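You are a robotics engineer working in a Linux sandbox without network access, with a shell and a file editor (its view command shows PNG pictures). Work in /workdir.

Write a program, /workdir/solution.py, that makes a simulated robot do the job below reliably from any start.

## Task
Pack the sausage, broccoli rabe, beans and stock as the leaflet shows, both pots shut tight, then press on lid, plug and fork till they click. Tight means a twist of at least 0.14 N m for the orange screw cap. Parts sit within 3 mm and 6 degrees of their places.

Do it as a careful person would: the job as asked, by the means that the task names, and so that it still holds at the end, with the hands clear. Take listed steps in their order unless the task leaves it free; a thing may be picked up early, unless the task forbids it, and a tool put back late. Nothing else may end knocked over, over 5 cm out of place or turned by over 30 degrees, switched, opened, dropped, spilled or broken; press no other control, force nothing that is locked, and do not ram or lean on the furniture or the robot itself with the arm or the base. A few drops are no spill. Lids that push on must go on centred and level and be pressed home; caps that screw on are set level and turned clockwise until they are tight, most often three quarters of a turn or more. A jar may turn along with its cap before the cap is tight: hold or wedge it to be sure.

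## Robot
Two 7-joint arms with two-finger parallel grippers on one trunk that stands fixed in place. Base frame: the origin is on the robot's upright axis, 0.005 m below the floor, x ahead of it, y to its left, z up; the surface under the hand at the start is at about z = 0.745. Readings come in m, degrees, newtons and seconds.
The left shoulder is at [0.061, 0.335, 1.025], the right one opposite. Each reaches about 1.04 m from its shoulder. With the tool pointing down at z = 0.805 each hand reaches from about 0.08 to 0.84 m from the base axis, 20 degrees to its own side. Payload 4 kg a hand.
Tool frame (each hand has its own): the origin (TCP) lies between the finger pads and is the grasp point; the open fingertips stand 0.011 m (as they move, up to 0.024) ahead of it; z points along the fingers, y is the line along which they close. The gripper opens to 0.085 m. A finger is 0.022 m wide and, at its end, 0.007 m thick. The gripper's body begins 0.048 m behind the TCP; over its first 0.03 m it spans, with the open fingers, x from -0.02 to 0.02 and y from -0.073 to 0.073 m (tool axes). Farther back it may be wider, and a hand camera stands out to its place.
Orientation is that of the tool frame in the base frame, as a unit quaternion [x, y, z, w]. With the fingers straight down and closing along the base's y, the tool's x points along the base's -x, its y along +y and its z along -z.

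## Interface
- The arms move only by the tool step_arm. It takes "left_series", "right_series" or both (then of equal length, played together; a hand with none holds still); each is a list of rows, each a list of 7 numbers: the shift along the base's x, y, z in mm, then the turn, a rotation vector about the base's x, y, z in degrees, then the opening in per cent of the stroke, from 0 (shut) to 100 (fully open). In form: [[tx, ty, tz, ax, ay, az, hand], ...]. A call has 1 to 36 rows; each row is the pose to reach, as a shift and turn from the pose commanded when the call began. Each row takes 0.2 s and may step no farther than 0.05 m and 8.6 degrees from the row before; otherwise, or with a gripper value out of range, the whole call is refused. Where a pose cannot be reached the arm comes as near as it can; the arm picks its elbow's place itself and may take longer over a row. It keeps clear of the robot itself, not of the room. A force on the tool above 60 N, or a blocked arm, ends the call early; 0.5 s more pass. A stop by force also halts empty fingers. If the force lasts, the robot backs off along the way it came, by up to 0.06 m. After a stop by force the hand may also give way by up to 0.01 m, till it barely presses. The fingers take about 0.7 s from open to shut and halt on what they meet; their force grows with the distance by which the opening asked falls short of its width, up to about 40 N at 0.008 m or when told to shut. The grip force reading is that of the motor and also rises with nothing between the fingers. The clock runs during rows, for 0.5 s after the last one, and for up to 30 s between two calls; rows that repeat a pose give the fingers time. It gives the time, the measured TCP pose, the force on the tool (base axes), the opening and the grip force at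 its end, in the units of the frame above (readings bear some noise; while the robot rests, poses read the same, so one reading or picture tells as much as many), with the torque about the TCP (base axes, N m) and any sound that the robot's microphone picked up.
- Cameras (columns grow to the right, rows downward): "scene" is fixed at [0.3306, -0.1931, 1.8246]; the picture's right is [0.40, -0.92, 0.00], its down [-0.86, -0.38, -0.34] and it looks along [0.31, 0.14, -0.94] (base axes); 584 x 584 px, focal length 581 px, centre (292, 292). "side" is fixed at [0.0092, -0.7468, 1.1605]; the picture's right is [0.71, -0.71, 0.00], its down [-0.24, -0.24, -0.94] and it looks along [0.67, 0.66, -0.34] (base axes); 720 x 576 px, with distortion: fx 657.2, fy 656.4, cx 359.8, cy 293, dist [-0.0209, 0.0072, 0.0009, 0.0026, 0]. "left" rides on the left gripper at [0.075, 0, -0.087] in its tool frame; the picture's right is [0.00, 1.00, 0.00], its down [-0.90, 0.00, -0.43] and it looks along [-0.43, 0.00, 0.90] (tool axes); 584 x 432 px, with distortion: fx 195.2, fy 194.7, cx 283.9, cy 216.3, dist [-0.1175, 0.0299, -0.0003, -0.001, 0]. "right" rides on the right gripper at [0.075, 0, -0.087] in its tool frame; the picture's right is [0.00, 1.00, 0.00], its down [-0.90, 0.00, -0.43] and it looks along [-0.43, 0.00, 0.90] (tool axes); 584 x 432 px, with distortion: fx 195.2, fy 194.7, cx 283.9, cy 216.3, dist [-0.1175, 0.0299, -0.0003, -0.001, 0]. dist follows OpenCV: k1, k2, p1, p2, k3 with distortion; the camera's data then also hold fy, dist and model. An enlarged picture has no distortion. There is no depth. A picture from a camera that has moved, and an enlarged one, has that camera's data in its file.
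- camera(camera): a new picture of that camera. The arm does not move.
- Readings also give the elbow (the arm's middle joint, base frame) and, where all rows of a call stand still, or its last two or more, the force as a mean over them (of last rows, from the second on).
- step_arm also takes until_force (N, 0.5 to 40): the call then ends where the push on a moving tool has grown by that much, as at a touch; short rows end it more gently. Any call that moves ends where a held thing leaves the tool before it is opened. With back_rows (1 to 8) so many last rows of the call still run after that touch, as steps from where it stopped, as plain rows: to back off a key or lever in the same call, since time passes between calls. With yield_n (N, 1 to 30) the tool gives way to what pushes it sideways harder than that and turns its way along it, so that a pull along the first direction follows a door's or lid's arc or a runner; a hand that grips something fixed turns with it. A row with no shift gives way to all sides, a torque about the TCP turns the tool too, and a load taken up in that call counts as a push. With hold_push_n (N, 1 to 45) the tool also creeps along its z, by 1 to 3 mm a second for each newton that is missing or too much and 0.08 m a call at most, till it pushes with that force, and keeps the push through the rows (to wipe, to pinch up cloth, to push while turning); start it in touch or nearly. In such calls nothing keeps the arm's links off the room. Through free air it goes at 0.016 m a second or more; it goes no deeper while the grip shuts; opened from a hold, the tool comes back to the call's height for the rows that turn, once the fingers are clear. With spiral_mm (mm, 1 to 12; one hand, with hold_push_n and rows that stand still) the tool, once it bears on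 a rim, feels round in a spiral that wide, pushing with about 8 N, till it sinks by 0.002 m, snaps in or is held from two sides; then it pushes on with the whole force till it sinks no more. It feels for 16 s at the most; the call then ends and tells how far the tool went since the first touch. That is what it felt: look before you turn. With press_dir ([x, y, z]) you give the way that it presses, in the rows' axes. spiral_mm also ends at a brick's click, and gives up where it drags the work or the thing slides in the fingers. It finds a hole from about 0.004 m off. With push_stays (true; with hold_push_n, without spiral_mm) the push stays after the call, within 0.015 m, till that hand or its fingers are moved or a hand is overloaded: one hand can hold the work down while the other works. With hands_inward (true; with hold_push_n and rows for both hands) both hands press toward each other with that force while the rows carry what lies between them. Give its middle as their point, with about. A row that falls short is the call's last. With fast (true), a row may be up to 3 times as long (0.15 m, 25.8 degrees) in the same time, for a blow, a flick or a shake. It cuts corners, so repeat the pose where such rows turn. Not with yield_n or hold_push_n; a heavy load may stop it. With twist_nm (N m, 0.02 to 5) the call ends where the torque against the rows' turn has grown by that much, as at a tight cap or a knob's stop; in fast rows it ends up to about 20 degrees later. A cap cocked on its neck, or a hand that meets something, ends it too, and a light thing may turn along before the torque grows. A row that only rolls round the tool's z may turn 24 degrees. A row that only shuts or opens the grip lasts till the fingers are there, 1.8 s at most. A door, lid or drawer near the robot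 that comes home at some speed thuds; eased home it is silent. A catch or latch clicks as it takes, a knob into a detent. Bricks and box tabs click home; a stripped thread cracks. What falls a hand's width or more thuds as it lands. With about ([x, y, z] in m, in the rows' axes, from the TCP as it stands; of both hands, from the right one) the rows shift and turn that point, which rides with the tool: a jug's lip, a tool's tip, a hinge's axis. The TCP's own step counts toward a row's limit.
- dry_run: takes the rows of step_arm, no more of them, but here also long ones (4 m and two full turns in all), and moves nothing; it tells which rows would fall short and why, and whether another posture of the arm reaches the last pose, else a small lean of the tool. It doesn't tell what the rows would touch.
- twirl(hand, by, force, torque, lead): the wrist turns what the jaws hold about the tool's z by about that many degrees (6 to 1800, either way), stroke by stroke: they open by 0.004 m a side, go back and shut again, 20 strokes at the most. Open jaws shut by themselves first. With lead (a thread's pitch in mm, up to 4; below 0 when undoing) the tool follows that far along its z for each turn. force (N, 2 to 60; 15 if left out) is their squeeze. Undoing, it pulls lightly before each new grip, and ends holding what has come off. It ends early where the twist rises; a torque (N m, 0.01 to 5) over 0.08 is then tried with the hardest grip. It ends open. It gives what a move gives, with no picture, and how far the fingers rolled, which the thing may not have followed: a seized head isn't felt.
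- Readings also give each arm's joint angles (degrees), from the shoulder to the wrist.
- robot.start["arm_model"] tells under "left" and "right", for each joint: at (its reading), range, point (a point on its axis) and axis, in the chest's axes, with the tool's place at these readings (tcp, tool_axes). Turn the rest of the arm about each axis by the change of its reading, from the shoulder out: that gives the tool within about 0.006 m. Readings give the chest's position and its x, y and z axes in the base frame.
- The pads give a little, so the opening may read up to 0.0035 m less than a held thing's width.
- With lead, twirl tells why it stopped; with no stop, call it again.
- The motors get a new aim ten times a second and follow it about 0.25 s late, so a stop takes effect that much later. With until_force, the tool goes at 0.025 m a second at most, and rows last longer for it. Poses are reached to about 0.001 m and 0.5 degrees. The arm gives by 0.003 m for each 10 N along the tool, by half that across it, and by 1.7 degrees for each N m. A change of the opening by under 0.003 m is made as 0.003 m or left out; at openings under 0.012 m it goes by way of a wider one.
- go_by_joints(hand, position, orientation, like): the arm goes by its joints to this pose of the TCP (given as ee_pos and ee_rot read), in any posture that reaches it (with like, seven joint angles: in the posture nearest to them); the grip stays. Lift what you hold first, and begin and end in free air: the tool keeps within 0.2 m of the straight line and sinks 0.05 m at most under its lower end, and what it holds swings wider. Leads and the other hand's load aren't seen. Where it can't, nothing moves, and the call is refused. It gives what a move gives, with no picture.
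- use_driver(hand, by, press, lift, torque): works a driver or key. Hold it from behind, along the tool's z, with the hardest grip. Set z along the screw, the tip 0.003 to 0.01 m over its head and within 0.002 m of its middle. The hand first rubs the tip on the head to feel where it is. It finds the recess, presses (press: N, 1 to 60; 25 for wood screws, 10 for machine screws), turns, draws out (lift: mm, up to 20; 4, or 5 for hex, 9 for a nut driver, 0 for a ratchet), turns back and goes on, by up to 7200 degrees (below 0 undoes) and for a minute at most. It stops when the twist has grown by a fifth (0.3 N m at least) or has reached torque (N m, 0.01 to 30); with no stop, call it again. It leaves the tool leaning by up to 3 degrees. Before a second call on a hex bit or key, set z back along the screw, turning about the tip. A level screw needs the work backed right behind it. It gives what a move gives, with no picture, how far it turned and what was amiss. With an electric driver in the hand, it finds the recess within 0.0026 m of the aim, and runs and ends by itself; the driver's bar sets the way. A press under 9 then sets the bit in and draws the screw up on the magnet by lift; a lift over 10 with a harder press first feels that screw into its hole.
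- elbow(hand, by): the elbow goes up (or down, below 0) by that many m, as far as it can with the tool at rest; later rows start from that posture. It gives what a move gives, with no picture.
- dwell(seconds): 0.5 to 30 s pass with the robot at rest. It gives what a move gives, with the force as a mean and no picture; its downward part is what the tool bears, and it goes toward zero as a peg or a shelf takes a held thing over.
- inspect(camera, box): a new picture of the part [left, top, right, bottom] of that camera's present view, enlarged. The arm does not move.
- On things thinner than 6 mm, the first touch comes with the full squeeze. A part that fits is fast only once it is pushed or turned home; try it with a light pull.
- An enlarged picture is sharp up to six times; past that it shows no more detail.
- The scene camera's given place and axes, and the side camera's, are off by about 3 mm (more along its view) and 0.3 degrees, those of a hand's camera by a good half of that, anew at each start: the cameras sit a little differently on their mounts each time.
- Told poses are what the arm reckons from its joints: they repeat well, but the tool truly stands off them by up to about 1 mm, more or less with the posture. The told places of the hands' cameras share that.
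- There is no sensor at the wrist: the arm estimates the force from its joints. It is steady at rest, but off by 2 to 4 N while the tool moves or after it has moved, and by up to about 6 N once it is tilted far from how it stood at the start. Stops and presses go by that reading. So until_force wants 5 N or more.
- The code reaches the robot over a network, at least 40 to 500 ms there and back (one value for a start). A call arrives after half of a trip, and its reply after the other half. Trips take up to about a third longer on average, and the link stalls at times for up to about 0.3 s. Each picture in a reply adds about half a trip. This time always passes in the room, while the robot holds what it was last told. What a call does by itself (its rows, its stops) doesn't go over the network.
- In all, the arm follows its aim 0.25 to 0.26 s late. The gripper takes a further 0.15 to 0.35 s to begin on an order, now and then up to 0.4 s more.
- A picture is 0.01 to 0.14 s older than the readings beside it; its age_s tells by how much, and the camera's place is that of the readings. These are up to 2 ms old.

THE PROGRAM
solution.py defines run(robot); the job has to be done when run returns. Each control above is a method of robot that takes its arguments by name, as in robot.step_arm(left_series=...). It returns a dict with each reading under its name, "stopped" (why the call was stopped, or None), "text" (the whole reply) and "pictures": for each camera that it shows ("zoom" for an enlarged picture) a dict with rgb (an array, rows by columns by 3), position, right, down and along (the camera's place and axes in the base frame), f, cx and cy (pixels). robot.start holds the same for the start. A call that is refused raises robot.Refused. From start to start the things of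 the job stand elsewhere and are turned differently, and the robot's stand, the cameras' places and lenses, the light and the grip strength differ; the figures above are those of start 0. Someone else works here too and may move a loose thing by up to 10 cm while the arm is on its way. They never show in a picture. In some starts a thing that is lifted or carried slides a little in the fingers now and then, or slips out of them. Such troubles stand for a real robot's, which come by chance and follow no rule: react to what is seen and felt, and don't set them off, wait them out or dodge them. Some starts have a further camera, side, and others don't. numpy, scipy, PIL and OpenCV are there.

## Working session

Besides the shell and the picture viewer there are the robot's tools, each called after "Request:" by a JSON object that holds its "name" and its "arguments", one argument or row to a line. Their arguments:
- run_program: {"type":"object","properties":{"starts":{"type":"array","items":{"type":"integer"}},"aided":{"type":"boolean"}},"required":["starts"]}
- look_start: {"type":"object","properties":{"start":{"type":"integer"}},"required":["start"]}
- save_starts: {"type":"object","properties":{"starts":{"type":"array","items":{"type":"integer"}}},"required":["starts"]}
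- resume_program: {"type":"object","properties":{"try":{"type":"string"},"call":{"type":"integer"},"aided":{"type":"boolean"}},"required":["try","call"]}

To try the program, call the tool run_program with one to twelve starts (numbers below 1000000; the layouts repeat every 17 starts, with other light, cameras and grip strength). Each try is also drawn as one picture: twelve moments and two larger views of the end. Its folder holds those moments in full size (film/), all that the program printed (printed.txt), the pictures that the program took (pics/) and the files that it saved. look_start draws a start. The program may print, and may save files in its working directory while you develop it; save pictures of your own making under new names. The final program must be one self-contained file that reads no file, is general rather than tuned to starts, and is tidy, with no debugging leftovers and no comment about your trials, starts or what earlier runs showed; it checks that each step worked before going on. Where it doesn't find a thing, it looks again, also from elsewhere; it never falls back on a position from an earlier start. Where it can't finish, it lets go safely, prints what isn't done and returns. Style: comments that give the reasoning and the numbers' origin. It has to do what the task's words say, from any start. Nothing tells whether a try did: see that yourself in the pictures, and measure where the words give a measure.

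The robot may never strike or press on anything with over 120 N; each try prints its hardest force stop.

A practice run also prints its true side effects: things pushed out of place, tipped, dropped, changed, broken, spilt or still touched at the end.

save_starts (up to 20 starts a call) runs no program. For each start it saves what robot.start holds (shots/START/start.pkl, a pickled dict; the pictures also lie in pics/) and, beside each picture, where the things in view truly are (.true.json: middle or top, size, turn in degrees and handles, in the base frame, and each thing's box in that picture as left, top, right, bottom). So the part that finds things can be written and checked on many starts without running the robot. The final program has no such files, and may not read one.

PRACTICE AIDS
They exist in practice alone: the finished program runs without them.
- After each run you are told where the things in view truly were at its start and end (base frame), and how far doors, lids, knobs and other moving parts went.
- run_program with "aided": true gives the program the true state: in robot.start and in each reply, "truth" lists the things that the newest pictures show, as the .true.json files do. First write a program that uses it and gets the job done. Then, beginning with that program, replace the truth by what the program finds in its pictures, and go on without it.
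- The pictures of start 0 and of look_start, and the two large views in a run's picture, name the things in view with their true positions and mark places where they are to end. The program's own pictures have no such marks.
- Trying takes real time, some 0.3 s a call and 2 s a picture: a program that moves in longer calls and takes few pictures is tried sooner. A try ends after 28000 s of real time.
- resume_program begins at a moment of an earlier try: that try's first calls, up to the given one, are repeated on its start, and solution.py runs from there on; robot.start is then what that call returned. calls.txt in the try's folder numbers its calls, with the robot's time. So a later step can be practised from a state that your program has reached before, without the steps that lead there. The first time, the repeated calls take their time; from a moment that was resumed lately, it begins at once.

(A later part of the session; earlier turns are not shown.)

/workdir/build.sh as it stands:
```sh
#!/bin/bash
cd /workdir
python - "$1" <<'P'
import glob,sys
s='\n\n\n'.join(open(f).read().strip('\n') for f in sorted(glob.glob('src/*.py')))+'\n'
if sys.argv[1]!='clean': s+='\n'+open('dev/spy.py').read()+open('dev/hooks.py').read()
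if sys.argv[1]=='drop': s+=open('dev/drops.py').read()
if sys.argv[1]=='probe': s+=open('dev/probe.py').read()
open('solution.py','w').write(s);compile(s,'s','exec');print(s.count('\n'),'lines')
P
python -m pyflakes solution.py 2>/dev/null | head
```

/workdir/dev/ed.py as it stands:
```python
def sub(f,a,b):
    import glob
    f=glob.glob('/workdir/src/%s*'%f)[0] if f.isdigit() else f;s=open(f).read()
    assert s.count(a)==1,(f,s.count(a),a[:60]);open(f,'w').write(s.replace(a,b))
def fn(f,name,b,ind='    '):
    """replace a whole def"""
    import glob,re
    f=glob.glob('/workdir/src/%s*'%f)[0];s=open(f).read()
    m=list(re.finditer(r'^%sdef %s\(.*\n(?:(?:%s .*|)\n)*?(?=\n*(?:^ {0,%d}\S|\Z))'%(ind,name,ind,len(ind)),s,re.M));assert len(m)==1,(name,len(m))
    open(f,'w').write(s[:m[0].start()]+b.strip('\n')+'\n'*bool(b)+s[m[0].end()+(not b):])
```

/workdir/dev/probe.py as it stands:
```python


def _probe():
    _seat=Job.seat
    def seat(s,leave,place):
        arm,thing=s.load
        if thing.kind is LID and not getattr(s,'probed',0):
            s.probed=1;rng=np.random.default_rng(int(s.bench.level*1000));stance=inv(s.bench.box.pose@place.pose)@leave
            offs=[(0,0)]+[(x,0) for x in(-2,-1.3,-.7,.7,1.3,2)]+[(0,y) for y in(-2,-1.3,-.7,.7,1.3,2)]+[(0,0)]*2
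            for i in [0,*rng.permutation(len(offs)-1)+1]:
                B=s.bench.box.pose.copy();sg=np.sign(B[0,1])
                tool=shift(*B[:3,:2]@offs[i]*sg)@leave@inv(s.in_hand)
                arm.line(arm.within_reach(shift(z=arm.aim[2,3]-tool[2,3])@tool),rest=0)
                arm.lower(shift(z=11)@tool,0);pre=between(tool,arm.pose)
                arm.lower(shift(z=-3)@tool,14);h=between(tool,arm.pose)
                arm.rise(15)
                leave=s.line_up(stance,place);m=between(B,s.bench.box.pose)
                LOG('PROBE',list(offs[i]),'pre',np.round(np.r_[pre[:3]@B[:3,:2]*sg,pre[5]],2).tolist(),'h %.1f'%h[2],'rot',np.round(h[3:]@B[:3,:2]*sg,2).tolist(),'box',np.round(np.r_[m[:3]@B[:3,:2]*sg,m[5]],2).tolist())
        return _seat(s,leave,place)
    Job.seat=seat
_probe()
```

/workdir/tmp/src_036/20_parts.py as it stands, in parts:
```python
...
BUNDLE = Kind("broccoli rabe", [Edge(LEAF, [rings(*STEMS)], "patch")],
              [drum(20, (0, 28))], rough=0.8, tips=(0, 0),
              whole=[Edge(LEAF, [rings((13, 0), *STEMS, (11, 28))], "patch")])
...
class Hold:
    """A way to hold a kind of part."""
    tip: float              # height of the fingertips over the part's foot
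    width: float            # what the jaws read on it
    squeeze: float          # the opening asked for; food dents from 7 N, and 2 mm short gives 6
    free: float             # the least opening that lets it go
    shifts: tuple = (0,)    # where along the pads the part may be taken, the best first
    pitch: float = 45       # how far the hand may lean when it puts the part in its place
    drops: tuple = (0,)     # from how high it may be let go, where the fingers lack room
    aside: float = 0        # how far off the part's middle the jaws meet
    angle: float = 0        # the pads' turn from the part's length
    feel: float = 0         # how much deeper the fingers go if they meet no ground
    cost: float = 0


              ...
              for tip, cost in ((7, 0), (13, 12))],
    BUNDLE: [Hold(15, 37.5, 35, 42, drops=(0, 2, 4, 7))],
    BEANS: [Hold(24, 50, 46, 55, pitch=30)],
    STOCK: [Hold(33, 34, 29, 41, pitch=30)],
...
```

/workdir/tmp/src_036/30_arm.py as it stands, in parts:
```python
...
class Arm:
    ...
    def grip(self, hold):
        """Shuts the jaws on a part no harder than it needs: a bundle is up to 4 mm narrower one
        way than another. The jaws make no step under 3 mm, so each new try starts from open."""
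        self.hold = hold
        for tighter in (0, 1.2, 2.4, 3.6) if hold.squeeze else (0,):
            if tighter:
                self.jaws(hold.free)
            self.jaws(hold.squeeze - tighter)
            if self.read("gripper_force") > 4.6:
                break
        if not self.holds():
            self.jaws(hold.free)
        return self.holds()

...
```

Request:
{"name": "run_program", "arguments": {
  "starts": [12,16,202,301,1,7,318,306,5,322],
  "aided": true
}}

```text
start 12: the program ran to its end; ended at 196 s after 130 calls; force stops 0; side effects: none; picture: runs/039_start12/film.png
truly, at the start (base frame, m): supper box middle [0.614, 0.155, 0.769], turned -79.0 degrees; divider middle [0.419, 0.167, 0.769], turned 1.0 degrees; divider middle [0.459, 0.167, 0.769], turned 1.0 degrees; browned sausage middle [0.406, -0.189, 0.754], turned -85.0 degrees; broccoli rabe bundle middle [0.465, -0.255, 0.755], turned -178.0 degrees; browned sausage middle [0.732, -0.039, 0.754], turned -83.0 degrees; broccoli rabe bundle middle [0.652, -0.223, 0.767], turned 25.0 degrees; browned sausage middle [0.578, -0.016, 0.754], turned -167.0 degrees; broccoli rabe bundle middle [0.797, -0.185, 0.755], turned -125.0 degrees; white bean pot middle [0.465, -0.042, 0.759], turned 155.0 degrees; chicken stock pot middle [0.369, 0.03, 0.763], turned 81.0 degrees; green pot lid middle [0.447, -0.167, 0.749], turned -72.0 degrees; orange screw cap middle [0.385, -0.087, 0.749], turned 21.0 degrees; box lid middle [0.552, 0.442, 0.758], turned -2.0 degrees; vent plug middle [0.347, 0.214, 0.751], turned 151.0 degrees; travel fork middle [0.358, 0.445, 0.748], turned -80.0 degrees
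truly, at the end (base frame, m): supper box middle [0.614, 0.155, 0.769], turned -79.0 degrees; divider middle [0.419, 0.167, 0.769], turned 1.0 degrees; divider middle [0.459, 0.167, 0.769], turned 1.0 degrees; browned sausage middle [0.406, -0.189, 0.754], turned -85.0 degrees; broccoli rabe bundle middle [0.465, -0.254, 0.755], turned -178.0 degrees; browned sausage middle [0.732, -0.039, 0.754], turned -83.0 degrees; broccoli rabe bundle middle [0.652, -0.223, 0.767], turned 25.0 degrees; browned sausage middle [0.578, -0.016, 0.754], turned -167.0 degrees; broccoli rabe bundle middle [0.797, -0.185, 0.755], turned -126.0 degrees; white bean pot middle [0.465, -0.042, 0.759], turned 155.0 degrees; chicken stock pot middle [0.369, 0.03, 0.763], turned 81.0 degrees; green pot lid middle [0.447, -0.167, 0.749], turned -72.0 degrees; orange screw cap middle [0.385, -0.087, 0.749], turned 21.0 degrees; box lid middle [0.552, 0.442, 0.758], turned -2.0 degrees; vent plug middle [0.347, 0.214, 0.751], turned 151.0 degrees; travel fork middle [0.358, 0.445, 0.748], turned -80.0 degrees
0 28 33.6/26
1 35 36.0/2L 35.5/3 36.0/2 35.5/3 36.0/1 35.5/3 36.0/1 35.5/3 36.0/2 35.5/3
2 33 35.2/11 35.2/11 35.2/11 35.2/10 35.2/10 35.2/11 35.2/10 35.2/10 35.2/11 35.2/10

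start 16: the program ran to its end; ended at 220 s after 131 calls; force stops 0; side effects: none; picture: runs/039_start16/film.png
truly, at the start (base frame, m): supper box middle [0.653, 0.156, 0.765], turned -61.0 degrees; divider middle [0.464, 0.127, 0.765], turned 11.0 degrees; divider middle [0.503, 0.135, 0.765], turned 11.0 degrees; browned sausage middle [0.729, -0.241, 0.749], turned -164.0 degrees; broccoli rabe bundle middle [0.569, -0.151, 0.751], turned 154.0 degrees; browned sausage middle [0.689, -0.049, 0.761], turned 119.0 degrees; broccoli rabe bundle middle [0.676, -0.188, 0.763], turned -96.0 degrees; browned sausage middle [0.774, -0.018, 0.761], turned 162.0 degrees; broccoli rabe bundle middle [0.858, -0.086, 0.751], turned -149.0 degrees; white bean pot middle [0.523, -0.027, 0.755], turned -15.0 degrees; chicken stock pot middle [0.424, 0.058, 0.759], turned 87.0 degrees; green pot lid middle [0.482, -0.167, 0.744], turned 3.0 degrees; orange screw cap middle [0.579, -0.251, 0.744], turned 108.0 degrees; box lid middle [0.569, 0.446, 0.754], turned 17.0 degrees; vent plug middle [0.402, 0.204, 0.747], turned -102.0 degrees; travel fork middle [0.347, 0.5, 0.743], turned -71.0 degrees
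truly, at the end (base frame, m): supper box middle [0.653, 0.156, 0.765], turned -61.0 degrees; divider middle [0.464, 0.127, 0.765], turned 11.0 degrees; divider middle [0.503, 0.135, 0.765], turned 11.0 degrees; browned sausage middle [0.729, -0.241, 0.749], turned -164.0 degrees; broccoli rabe bundle middle [0.569, -0.151, 0.751], turned 154.0 degrees; browned sausage middle [0.689, -0.049, 0.761], turned 119.0 degrees; broccoli rabe bundle middle [0.677, -0.188, 0.763], turned -95.0 degrees; browned sausage middle [0.774, -0.018, 0.761], turned 162.0 degrees; broccoli rabe bundle middle [0.858, -0.086, 0.751], turned -149.0 degrees; white bean pot middle [0.523, -0.027, 0.755], turned -15.0 degrees; chicken stock pot middle [0.424, 0.058, 0.759], turned 87.0 degrees; green pot lid middle [0.482, -0.167, 0.744], turned 3.0 degrees; orange screw cap middle [0.579, -0.251, 0.744], turned 108.0 degrees; box lid middle [0.569, 0.446, 0.754], turned 17.0 degrees; vent plug middle [0.402, 0.204, 0.747], turned -102.0 degrees; travel fork middle [0.347, 0.5, 0.743], turned -71.0 degrees
0 29 34.8/24
1 35 36.5/5 36.5/4 36.5/4L 35.9/2L 35.9/4 35.9/4 35.9/4 35.9/4 35.9/4 35.9/4
2 33 35.9/10 35.5/13 35.9/10 35.5/12 35.5/13 35.9/11 35.9/12 35.9/10 35.5/13 35.9/10

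start 202: the program ran to its end; ended at 179 s after 130 calls; force stops 0; side effects: none; picture: runs/039_start202/film.png
truly, at the start (base frame, m): supper box middle [0.65, 0.124, 0.771], turned 81.0 degrees; divider middle [0.435, 0.115, 0.771], turned 22.0 degrees; divider middle [0.472, 0.129, 0.771], turned 22.0 degrees; browned sausage middle [0.508, -0.137, 0.755], turned -89.0 degrees; broccoli rabe bundle middle [0.409, -0.225, 0.757], turned 80.0 degrees; browned sausage middle [0.614, -0.141, 0.767], turned 125.0 degrees; broccoli rabe bundle middle [0.772, -0.262, 0.757], turned 98.0 degrees; browned sausage middle [0.717, -0.094, 0.767], turned -175.0 degrees; broccoli rabe bundle middle [0.727, -0.158, 0.769], turned -149.0 degrees; white bean pot middle [0.463, -0.047, 0.761], turned -80.0 degrees; chicken stock pot middle [0.492, -0.265, 0.765], turned 44.0 degrees; green pot lid middle [0.458, -0.152, 0.75], turned -81.0 degrees; orange screw cap middle [0.39, -0.076, 0.75], turned 78.0 degrees; box lid middle [0.63, 0.429, 0.76], turned -176.0 degrees; vent plug middle [0.467, 0.327, 0.753], turned -173.0 degrees; travel fork middle [0.456, 0.463, 0.749], turned -88.0 degrees
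truly, at the end (base frame, m): supper box middle [0.65, 0.124, 0.771], turned 81.0 degrees; divider middle [0.435, 0.115, 0.771], turned 22.0 degrees; divider middle [0.472, 0.129, 0.771], turned 22.0 degrees; browned sausage middle [0.508, -0.137, 0.755], turned -89.0 degrees; broccoli rabe bundle middle [0.409, -0.225, 0.757], turned 80.0 degrees; browned sausage middle [0.614, -0.141, 0.767], turned 125.0 degrees; broccoli rabe bundle middle [0.772, -0.262, 0.757], turned 98.0 degrees; browned sausage middle [0.717, -0.094, 0.767], turned -175.0 degrees; broccoli rabe bundle middle [0.728, -0.158, 0.769], turned -148.0 degrees; white bean pot middle [0.463, -0.047, 0.761], turned -80.0 degrees; chicken stock pot middle [0.492, -0.265, 0.765], turned 44.0 degrees; green pot lid middle [0.458, -0.152, 0.75], turned -81.0 degrees; orange screw cap middle [0.39, -0.076, 0.75], turned 78.0 degrees; box lid middle [0.63, 0.429, 0.76], turned -176.0 degrees; vent plug middle [0.467, 0.327, 0.753], turned -173.0 degrees; travel fork middle [0.456, 0.463, 0.749], turned -88.0 degrees
0 30 35.7/23
1 35 36.1/2L 36.1/1 36.1/2 36.1/1 36.1/2 36.1/1 35.7/2 36.1/1 35.7/2 36.1/1
2 33 35.3/7 35.3/7 35.0/9 35.3/9 35.0/9 35.0/9 35.0/10 35.0/8 35.0/9 35.0/9

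start 301: the program ran to its end; ended at 193 s after 130 calls; force stops 0; side effects: none; picture: runs/039_start301/film.png
truly, at the start (base frame, m): supper box middle [0.614, 0.155, 0.762], turned -79.0 degrees; divider middle [0.419, 0.167, 0.762], turned 1.0 degrees; divider middle [0.459, 0.167, 0.762], turned 1.0 degrees; browned sausage middle [0.406, -0.189, 0.746], turned -85.0 degrees; broccoli rabe bundle middle [0.465, -0.255, 0.748], turned -178.0 degrees; browned sausage middle [0.732, -0.039, 0.746], turned -83.0 degrees; broccoli rabe bundle middle [0.652, -0.223, 0.76], turned 25.0 degrees; browned sausage middle [0.578, -0.016, 0.746], turned -167.0 degrees; broccoli rabe bundle middle [0.797, -0.185, 0.748], turned -125.0 degrees; white bean pot middle [0.465, -0.042, 0.752], turned 155.0 degrees; chicken stock pot middle [0.369, 0.03, 0.756], turned 81.0 degrees; green pot lid middle [0.447, -0.167, 0.741], turned -72.0 degrees; orange screw cap middle [0.385, -0.087, 0.741], turned 21.0 degrees; box lid middle [0.552, 0.442, 0.751], turned -2.0 degrees; vent plug middle [0.347, 0.214, 0.744], turned 151.0 degrees; travel fork middle [0.358, 0.445, 0.74], turned -80.0 degrees
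truly, at the end (base frame, m): supper box middle [0.614, 0.155, 0.762], turned -79.0 degrees; divider middle [0.419, 0.167, 0.762], turned 1.0 degrees; divider middle [0.459, 0.167, 0.762], turned 1.0 degrees; browned sausage middle [0.406, -0.189, 0.746], turned -85.0 degrees; broccoli rabe bundle middle [0.465, -0.255, 0.748], turned -178.0 degrees; browned sausage middle [0.732, -0.039, 0.746], turned -83.0 degrees; broccoli rabe bundle middle [0.652, -0.223, 0.76], turned 25.0 degrees; browned sausage middle [0.578, -0.016, 0.746], turned -167.0 degrees; broccoli rabe bundle middle [0.797, -0.185, 0.748], turned -126.0 degrees; white bean pot middle [0.465, -0.042, 0.752], turned 155.0 degrees; chicken stock pot middle [0.369, 0.03, 0.756], turned 81.0 degrees; green pot lid middle [0.447, -0.167, 0.741], turned -72.0 degrees; orange screw cap middle [0.385, -0.087, 0.741], turned 21.0 degrees; box lid middle [0.552, 0.442, 0.751], turned -2.0 degrees; vent plug middle [0.347, 0.214, 0.744], turned 151.0 degrees; travel fork middle [0.358, 0.445, 0.74], turned -80.0 degrees
0 31 35.6/25
1 35 36.0/4LL 36.0/4 36.0/4 36.0/4 36.0/4 36.0/4 36.0/4 36.0/4 36.0/4 36.0/5
2 33 35.6/11 35.6/10 35.2/11 35.2/12 35.2/10 35.2/10 35.2/11 35.2/10 35.2/11 35.2/11

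start 1: the program ran to its end; ended at 105 s after 68 calls; force stops 0; side effects: none; picture: runs/039_start1/film.png
truly, at the start (base frame, m): supper box middle [0.746, 0.083, 0.759], turned -91.0 degrees; divider middle [0.537, 0.128, 0.759], turned -2.0 degrees; divider middle [0.577, 0.127, 0.759], turned -2.0 degrees; browned sausage middle [0.654, -0.27, 0.755], turned -96.0 degrees; broccoli rabe bundle middle [0.596, -0.172, 0.749], turned 77.0 degrees; browned sausage middle [0.564, -0.273, 0.743], turned -178.0 degrees; broccoli rabe bundle middle [0.72, -0.081, 0.75], turned -173.0 degrees; browned sausage middle [0.851, -0.291, 0.743], turned -107.0 degrees; broccoli rabe bundle middle [0.716, -0.158, 0.757], turned 133.0 degrees; white bean pot middle [0.502, -0.001, 0.749], turned -179.0 degrees; chicken stock pot middle [0.562, -0.085, 0.753], turned -176.0 degrees; green pot lid middle [0.557, -0.204, 0.738], turned 174.0 degrees; orange screw cap middle [0.5, -0.13, 0.738], turned -91.0 degrees; box lid middle [0.695, 0.334, 0.748], turned -2.0 degrees; vent plug middle [0.47, 0.277, 0.739], turned -117.0 degrees; travel fork middle [0.502, 0.394, 0.737], turned -87.0 degrees
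truly, at the end (base frame, m): supper box middle [0.746, 0.083, 0.759], turned -91.0 degrees; divider middle [0.537, 0.128, 0.759], turned -2.0 degrees; divider middle [0.577, 0.127, 0.759], turned -2.0 degrees; browned sausage middle [0.654, -0.27, 0.755], turned -96.0 degrees; broccoli rabe bundle middle [0.596, -0.174, 0.748], turned 79.0 degrees; browned sausage middle [0.564, -0.273, 0.743], turned -178.0 degrees; broccoli rabe bundle middle [0.72, -0.081, 0.75], turned -171.0 degrees; browned sausage middle [0.851, -0.291, 0.743], turned -107.0 degrees; broccoli rabe bundle middle [0.715, -0.157, 0.757], turned 133.0 degrees; white bean pot middle [0.502, -0.001, 0.749], turned -179.0 degrees; chicken stock pot middle [0.562, -0.085, 0.753], turned -176.0 degrees; green pot lid middle [0.557, -0.204, 0.738], turned 174.0 degrees; orange screw cap middle [0.5, -0.13, 0.738], turned -91.0 degrees; box lid middle [0.695, 0.334, 0.748], turned -2.0 degrees; vent plug middle [0.47, 0.277, 0.739], turned -117.0 degrees; travel fork middle [0.502, 0.394, 0.737], turned -87.0 degrees
0 skip
1 skip
2 33 36.0/9 35.6/10 35.6/10 35.6/10 35.6/10 36.0/11 36.0/10 36.0/10 36.0/11 36.0/10

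start 7: the program ran to its end; ended at 186 s after 131 calls; force stops 0; side effects: none; picture: runs/039_start7/film.png
truly, at the start (base frame, m): supper box middle [0.664, 0.083, 0.768], turned -96.0 degrees; divider middle [0.471, 0.076, 0.768], turned 9.0 degrees; divider middle [0.511, 0.082, 0.768], turned 9.0 degrees; browned sausage middle [0.552, -0.162, 0.765], turned 79.0 degrees; broccoli rabe bundle middle [0.657, -0.23, 0.766], turned 72.0 degrees; browned sausage middle [0.64, -0.13, 0.765], turned -163.0 degrees; broccoli rabe bundle middle [0.367, -0.281, 0.754], turned 30.0 degrees; browned sausage middle [0.723, -0.223, 0.765], turned 82.0 degrees; broccoli rabe bundle middle [0.789, -0.261, 0.754], turned 177.0 degrees; white bean pot middle [0.472, -0.07, 0.758], turned 2.0 degrees; chicken stock pot middle [0.391, -0.157, 0.762], turned -109.0 degrees; green pot lid middle [0.472, -0.162, 0.748], turned -96.0 degrees; orange screw cap middle [0.393, -0.324, 0.748], turned -138.0 degrees; box lid middle [0.658, 0.323, 0.757], turned -6.0 degrees; vent plug middle [0.404, 0.013, 0.75], turned 159.0 degrees; travel fork middle [0.566, 0.466, 0.747], turned 1.0 degrees
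truly, at the end (base frame, m): supper box middle [0.664, 0.083, 0.768], turned -96.0 degrees; divider middle [0.471, 0.076, 0.768], turned 9.0 degrees; divider middle [0.511, 0.082, 0.768], turned 9.0 degrees; browned sausage middle [0.552, -0.162, 0.765], turned 79.0 degrees; broccoli rabe bundle middle [0.657, -0.23, 0.766], turned 72.0 degrees; browned sausage middle [0.64, -0.13, 0.765], turned -163.0 degrees; broccoli rabe bundle middle [0.367, -0.281, 0.754], turned 29.0 degrees; browned sausage middle [0.723, -0.223, 0.765], turned 82.0 degrees; broccoli rabe bundle middle [0.749, -0.335, 0.754], turned 168.0 degrees; white bean pot middle [0.472, -0.07, 0.758], turned 2.0 degrees; chicken stock pot middle [0.391, -0.157, 0.762], turned -109.0 degrees; green pot lid middle [0.472, -0.162, 0.748], turned -96.0 degrees; orange screw cap middle [0.393, -0.324, 0.748], turned -138.0 degrees; box lid middle [0.658, 0.323, 0.757], turned -6.0 degrees; vent plug middle [0.404, 0.013, 0.75], turned 159.0 degrees; travel fork middle [0.566, 0.466, 0.747], turned 1.0 degrees
0 32 37.2/18
1 35 36.8/5 36.8/6 36.8/4 36.8/6 36.8/4 36.8/6 36.8/4 36.8/5 36.8/4 36.8/6
2 33 33.2/0 33.2/0 33.2/0 33.2/0 33.2/0 33.2/0 33.2/0 33.2/0 33.2/0 33.2/0

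start 318: the program ran to its end; ended at 179 s after 129 calls; force stops 0; side effects: none; picture: runs/039_start318/film.png
truly, at the start (base frame, m): supper box middle [0.614, 0.155, 0.773], turned -79.0 degrees; divider middle [0.419, 0.167, 0.773], turned 1.0 degrees; divider middle [0.459, 0.167, 0.773], turned 1.0 degrees; browned sausage middle [0.406, -0.189, 0.757], turned -85.0 degrees; broccoli rabe bundle middle [0.465, -0.255, 0.759], turned -178.0 degrees; browned sausage middle [0.732, -0.039, 0.757], turned -83.0 degrees; broccoli rabe bundle middle [0.652, -0.223, 0.771], turned 25.0 degrees; browned sausage middle [0.578, -0.016, 0.757], turned -167.0 degrees; broccoli rabe bundle middle [0.797, -0.185, 0.759], turned -125.0 degrees; white bean pot middle [0.465, -0.042, 0.763], turned 155.0 degrees; chicken stock pot middle [0.369, 0.03, 0.767], turned 81.0 degrees; green pot lid middle [0.447, -0.167, 0.752], turned -72.0 degrees; orange screw cap middle [0.385, -0.087, 0.752], turned 21.0 degrees; box lid middle [0.552, 0.442, 0.762], turned -2.0 degrees; vent plug middle [0.347, 0.214, 0.755], turned 151.0 degrees; travel fork middle [0.358, 0.445, 0.751], turned -80.0 degrees
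truly, at the end (base frame, m): supper box middle [0.614, 0.155, 0.773], turned -79.0 degrees; divider middle [0.419, 0.167, 0.773], turned 1.0 degrees; divider middle [0.459, 0.167, 0.773], turned 1.0 degrees; browned sausage middle [0.406, -0.189, 0.757], turned -85.0 degrees; broccoli rabe bundle middle [0.465, -0.255, 0.759], turned -178.0 degrees; browned sausage middle [0.732, -0.039, 0.757], turned -83.0 degrees; broccoli rabe bundle middle [0.652, -0.223, 0.771], turned 24.0 degrees; browned sausage middle [0.578, -0.016, 0.757], turned -167.0 degrees; broccoli rabe bundle middle [0.797, -0.184, 0.759], turned -126.0 degrees; white bean pot middle [0.465, -0.042, 0.763], turned 155.0 degrees; chicken stock pot middle [0.369, 0.03, 0.767], turned 81.0 degrees; green pot lid middle [0.447, -0.167, 0.752], turned -72.0 degrees; orange screw cap middle [0.385, -0.087, 0.752], turned 21.0 degrees; box lid middle [0.552, 0.442, 0.762], turned -2.0 degrees; vent plug middle [0.347, 0.214, 0.755], turned 151.0 degrees; travel fork middle [0.358, 0.445, 0.751], turned -80.0 degrees
0 32 36.0/15
1 35 36.4/4 36.0/4 36.0/4 36.0/3 36.0/4 36.0/4 36.0/4 36.0/4 36.0/4 36.0/4
2 33 35.5/9 35.5/8 35.5/8 35.5/8 35.5/8 35.5/8 35.5/8 35.5/8 35.5/8 35.5/8

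start 306: the program ran to its end; ended at 111 s after 69 calls; force stops 0; side effects: none; picture: runs/039_start306/film.png
truly, at the start (base frame, m): supper box middle [0.692, -0.08, 0.767], turned -100.0 degrees; divider middle [0.549, 0.041, 0.767], turned -12.0 degrees; divider middle [0.588, 0.033, 0.767], turned -12.0 degrees; browned sausage middle [0.505, -0.4, 0.751], turned 122.0 degrees; broccoli rabe bundle middle [0.789, -0.318, 0.756], turned -110.0 degrees; browned sausage middle [0.48, -0.261, 0.751], turned -158.0 degrees; broccoli rabe bundle middle [0.576, -0.307, 0.765], turned -67.0 degrees; browned sausage middle [0.76, -0.256, 0.763], turned 173.0 degrees; broccoli rabe bundle middle [0.764, -0.436, 0.758], turned 152.0 degrees; white bean pot middle [0.534, -0.101, 0.757], turned -109.0 degrees; chicken stock pot middle [0.49, -0.181, 0.761], turned -43.0 degrees; green pot lid middle [0.497, -0.307, 0.746], turned -100.0 degrees; orange screw cap middle [0.45, -0.377, 0.746], turned -98.0 degrees; box lid middle [0.778, 0.177, 0.756], turned -10.0 degrees; vent plug middle [0.489, 0.036, 0.749], turned -122.0 degrees; travel fork middle [0.555, 0.33, 0.745], turned -86.0 degrees
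truly, at the end (base frame, m): supper box middle [0.692, -0.08, 0.767], turned -100.0 degrees; divider middle [0.549, 0.041, 0.767], turned -12.0 degrees; divider middle [0.588, 0.033, 0.767], turned -12.0 degrees; browned sausage middle [0.505, -0.4, 0.751], turned 122.0 degrees; broccoli rabe bundle middle [0.789, -0.318, 0.756], turned -111.0 degrees; browned sausage middle [0.48, -0.261, 0.751], turned -158.0 degrees; broccoli rabe bundle middle [0.576, -0.306, 0.765], turned -68.0 degrees; browned sausage middle [0.76, -0.256, 0.763], turned 173.0 degrees; broccoli rabe bundle middle [0.764, -0.436, 0.758], turned 152.0 degrees; white bean pot middle [0.534, -0.101, 0.757], turned -109.0 degrees; chicken stock pot middle [0.49, -0.181, 0.761], turned -43.0 degrees; green pot lid middle [0.497, -0.307, 0.746], turned -100.0 degrees; orange screw cap middle [0.45, -0.377, 0.746], turned -98.0 degrees; box lid middle [0.778, 0.177, 0.756], turned -10.0 degrees; vent plug middle [0.489, 0.036, 0.749], turned -122.0 degrees; travel fork middle [0.555, 0.33, 0.745], turned -86.0 degrees
0 skip
1 35 36.3/5L 36.3/4 36.3/3 36.3/4 36.3/4 36.3/4 35.9/4 35.9/4 35.9/4 35.9/3
2 skip

start 5: the program ran to its end; ended at 224 s after 131 calls; force stops 0; side effects: none; picture: runs/039_start5/film.png
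truly, at the start (base frame, m): supper box middle [0.711, 0.108, 0.759], turned -82.0 degrees; divider middle [0.536, 0.086, 0.759], turned -6.0 degrees; divider middle [0.576, 0.081, 0.759], turned -6.0 degrees; browned sausage middle [0.744, -0.259, 0.756], turned 141.0 degrees; broccoli rabe bundle middle [0.493, -0.12, 0.745], turned 143.0 degrees; browned sausage middle [0.913, -0.228, 0.75], turned 154.0 degrees; broccoli rabe bundle middle [0.566, -0.333, 0.745], turned -104.0 degrees; browned sausage middle [0.759, -0.121, 0.756], turned 111.0 degrees; broccoli rabe bundle middle [0.612, -0.173, 0.745], turned 100.0 degrees; white bean pot middle [0.455, 0.134, 0.749], turned -96.0 degrees; chicken stock pot middle [0.545, -0.256, 0.753], turned -2.0 degrees; green pot lid middle [0.608, -0.102, 0.739], turned -180.0 degrees; orange screw cap middle [0.645, -0.245, 0.739], turned 106.0 degrees; box lid middle [0.639, 0.397, 0.748], turned 180.0 degrees; vent plug middle [0.409, 0.387, 0.741], turned 59.0 degrees; travel fork middle [0.466, 0.352, 0.738], turned -87.0 degrees
truly, at the end (base frame, m): supper box middle [0.711, 0.108, 0.759], turned -82.0 degrees; divider middle [0.536, 0.086, 0.759], turned -6.0 degrees; divider middle [0.576, 0.081, 0.759], turned -6.0 degrees; browned sausage middle [0.744, -0.259, 0.756], turned 141.0 degrees; broccoli rabe bundle middle [0.493, -0.12, 0.745], turned 142.0 degrees; browned sausage middle [0.913, -0.228, 0.75], turned 154.0 degrees; broccoli rabe bundle middle [0.566, -0.333, 0.745], turned -104.0 degrees; browned sausage middle [0.759, -0.121, 0.756], turned 111.0 degrees; broccoli rabe bundle middle [0.553, -0.157, 0.745], turned 104.0 degrees; white bean pot middle [0.455, 0.134, 0.749], turned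 -96.0 degrees; chicken stock pot middle [0.545, -0.256, 0.753], turned -2.0 degrees; green pot lid middle [0.608, -0.102, 0.739], turned -180.0 degrees; orange screw cap middle [0.645, -0.245, 0.739], turned 106.0 degrees; box lid middle [0.639, 0.397, 0.748], turned 180.0 degrees; vent plug middle [0.409, 0.387, 0.741], turned 59.0 degrees; travel fork middle [0.466, 0.352, 0.738], turned -87.0 degrees
0 32 36.8/14
1 35 36.5/4 36.5/3 36.5/3 36.5/2 36.5/3 36.5/3 36.5/3 36.5/3 36.5/2 36.5/2
2 33 33.3/0 33.3/0 33.3/0 33.3/0 33.3/0 33.3/0 33.3/0 33.3/0 33.3/0 33.3/0

start 322: the program ran to its end; ended at 227 s after 131 calls; force stops 0; side effects: none; picture: runs/039_start322/film.png
truly, at the start (base frame, m): supper box middle [0.653, 0.156, 0.77], turned -61.0 degrees; divider middle [0.464, 0.127, 0.77], turned 11.0 degrees; divider middle [0.503, 0.135, 0.77], turned 11.0 degrees; browned sausage middle [0.729, -0.241, 0.755], turned -164.0 degrees; broccoli rabe bundle middle [0.569, -0.151, 0.756], turned 154.0 degrees; browned sausage middle [0.689, -0.049, 0.767], turned 119.0 degrees; broccoli rabe bundle middle [0.676, -0.188, 0.768], turned -96.0 degrees; browned sausage middle [0.774, -0.018, 0.767], turned 162.0 degrees; broccoli rabe bundle middle [0.858, -0.086, 0.756], turned -149.0 degrees; white bean pot middle [0.523, -0.027, 0.76], turned -15.0 degrees; chicken stock pot middle [0.424, 0.058, 0.764], turned 87.0 degrees; green pot lid middle [0.482, -0.167, 0.75], turned 3.0 degrees; orange screw cap middle [0.579, -0.251, 0.75], turned 108.0 degrees; box lid middle [0.569, 0.446, 0.759], turned 17.0 degrees; vent plug middle [0.402, 0.204, 0.752], turned -102.0 degrees; travel fork middle [0.347, 0.5, 0.749], turned -71.0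 degrees
truly, at the end (base frame, m): supper box middle [0.653, 0.156, 0.77], turned -61.0 degrees; divider middle [0.464, 0.127, 0.77], turned 11.0 degrees; divider middle [0.503, 0.135, 0.77], turned 11.0 degrees; browned sausage middle [0.729, -0.241, 0.755], turned -164.0 degrees; broccoli rabe bundle middle [0.569, -0.151, 0.756], turned 154.0 degrees; browned sausage middle [0.689, -0.049, 0.767], turned 119.0 degrees; broccoli rabe bundle middle [0.676, -0.188, 0.768], turned -95.0 degrees; browned sausage middle [0.774, -0.018, 0.767], turned 162.0 degrees; broccoli rabe bundle middle [0.858, -0.086, 0.756], turned -149.0 degrees; white bean pot middle [0.523, -0.027, 0.76], turned -15.0 degrees; chicken stock pot middle [0.424, 0.058, 0.764], turned 87.0 degrees; green pot lid middle [0.482, -0.167, 0.75], turned 3.0 degrees; orange screw cap middle [0.579, -0.251, 0.75], turned 108.0 degrees; box lid middle [0.569, 0.446, 0.759], turned 17.0 degrees; vent plug middle [0.402, 0.204, 0.752], turned -102.0 degrees; travel fork middle [0.347, 0.5, 0.749], turned -71.0 degrees
0 30 35.2/18
1 35 36.4/3 36.4/3 36.4/3 36.0/4 36.0/4 36.0/3 36.0/4 36.0/3 36.0/4 36.0/4
2 33 35.6/8 35.6/7 35.6/7 35.6/8 35.6/8 35.6/7 35.6/7 35.6/7 35.6/7 35.6/8
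```

```bash
cd /workdir/dev; cat > _e.py <<'E'
from ed import *
sub('20','''    squeeze: float          # the opening asked for; food dents from 7 N, and 2 mm short gives 6
''','''    squeeze: float          # the opening asked for: 3 N for each mm under the width, few for food
''')
sub('20','''    BUNDLE: [Hold(15, 37.5, 35, 42, drops=(0, 2, 4, 7))],
''','''    # Above the box's ribs a bundle is 35 to 38 mm wide. Jaws that barely reach it chatter on it.
    BUNDLE: [Hold(15, 37.5, 33.5, 42, drops=(0, 2, 4, 7))],
''')
sub('30','(0, 1.2, 2.4, 3.6)','(0, 1.3, 2.6)')
E
python _e.py; cd ..; ./build.sh dev
```

```text
2526 lines
```

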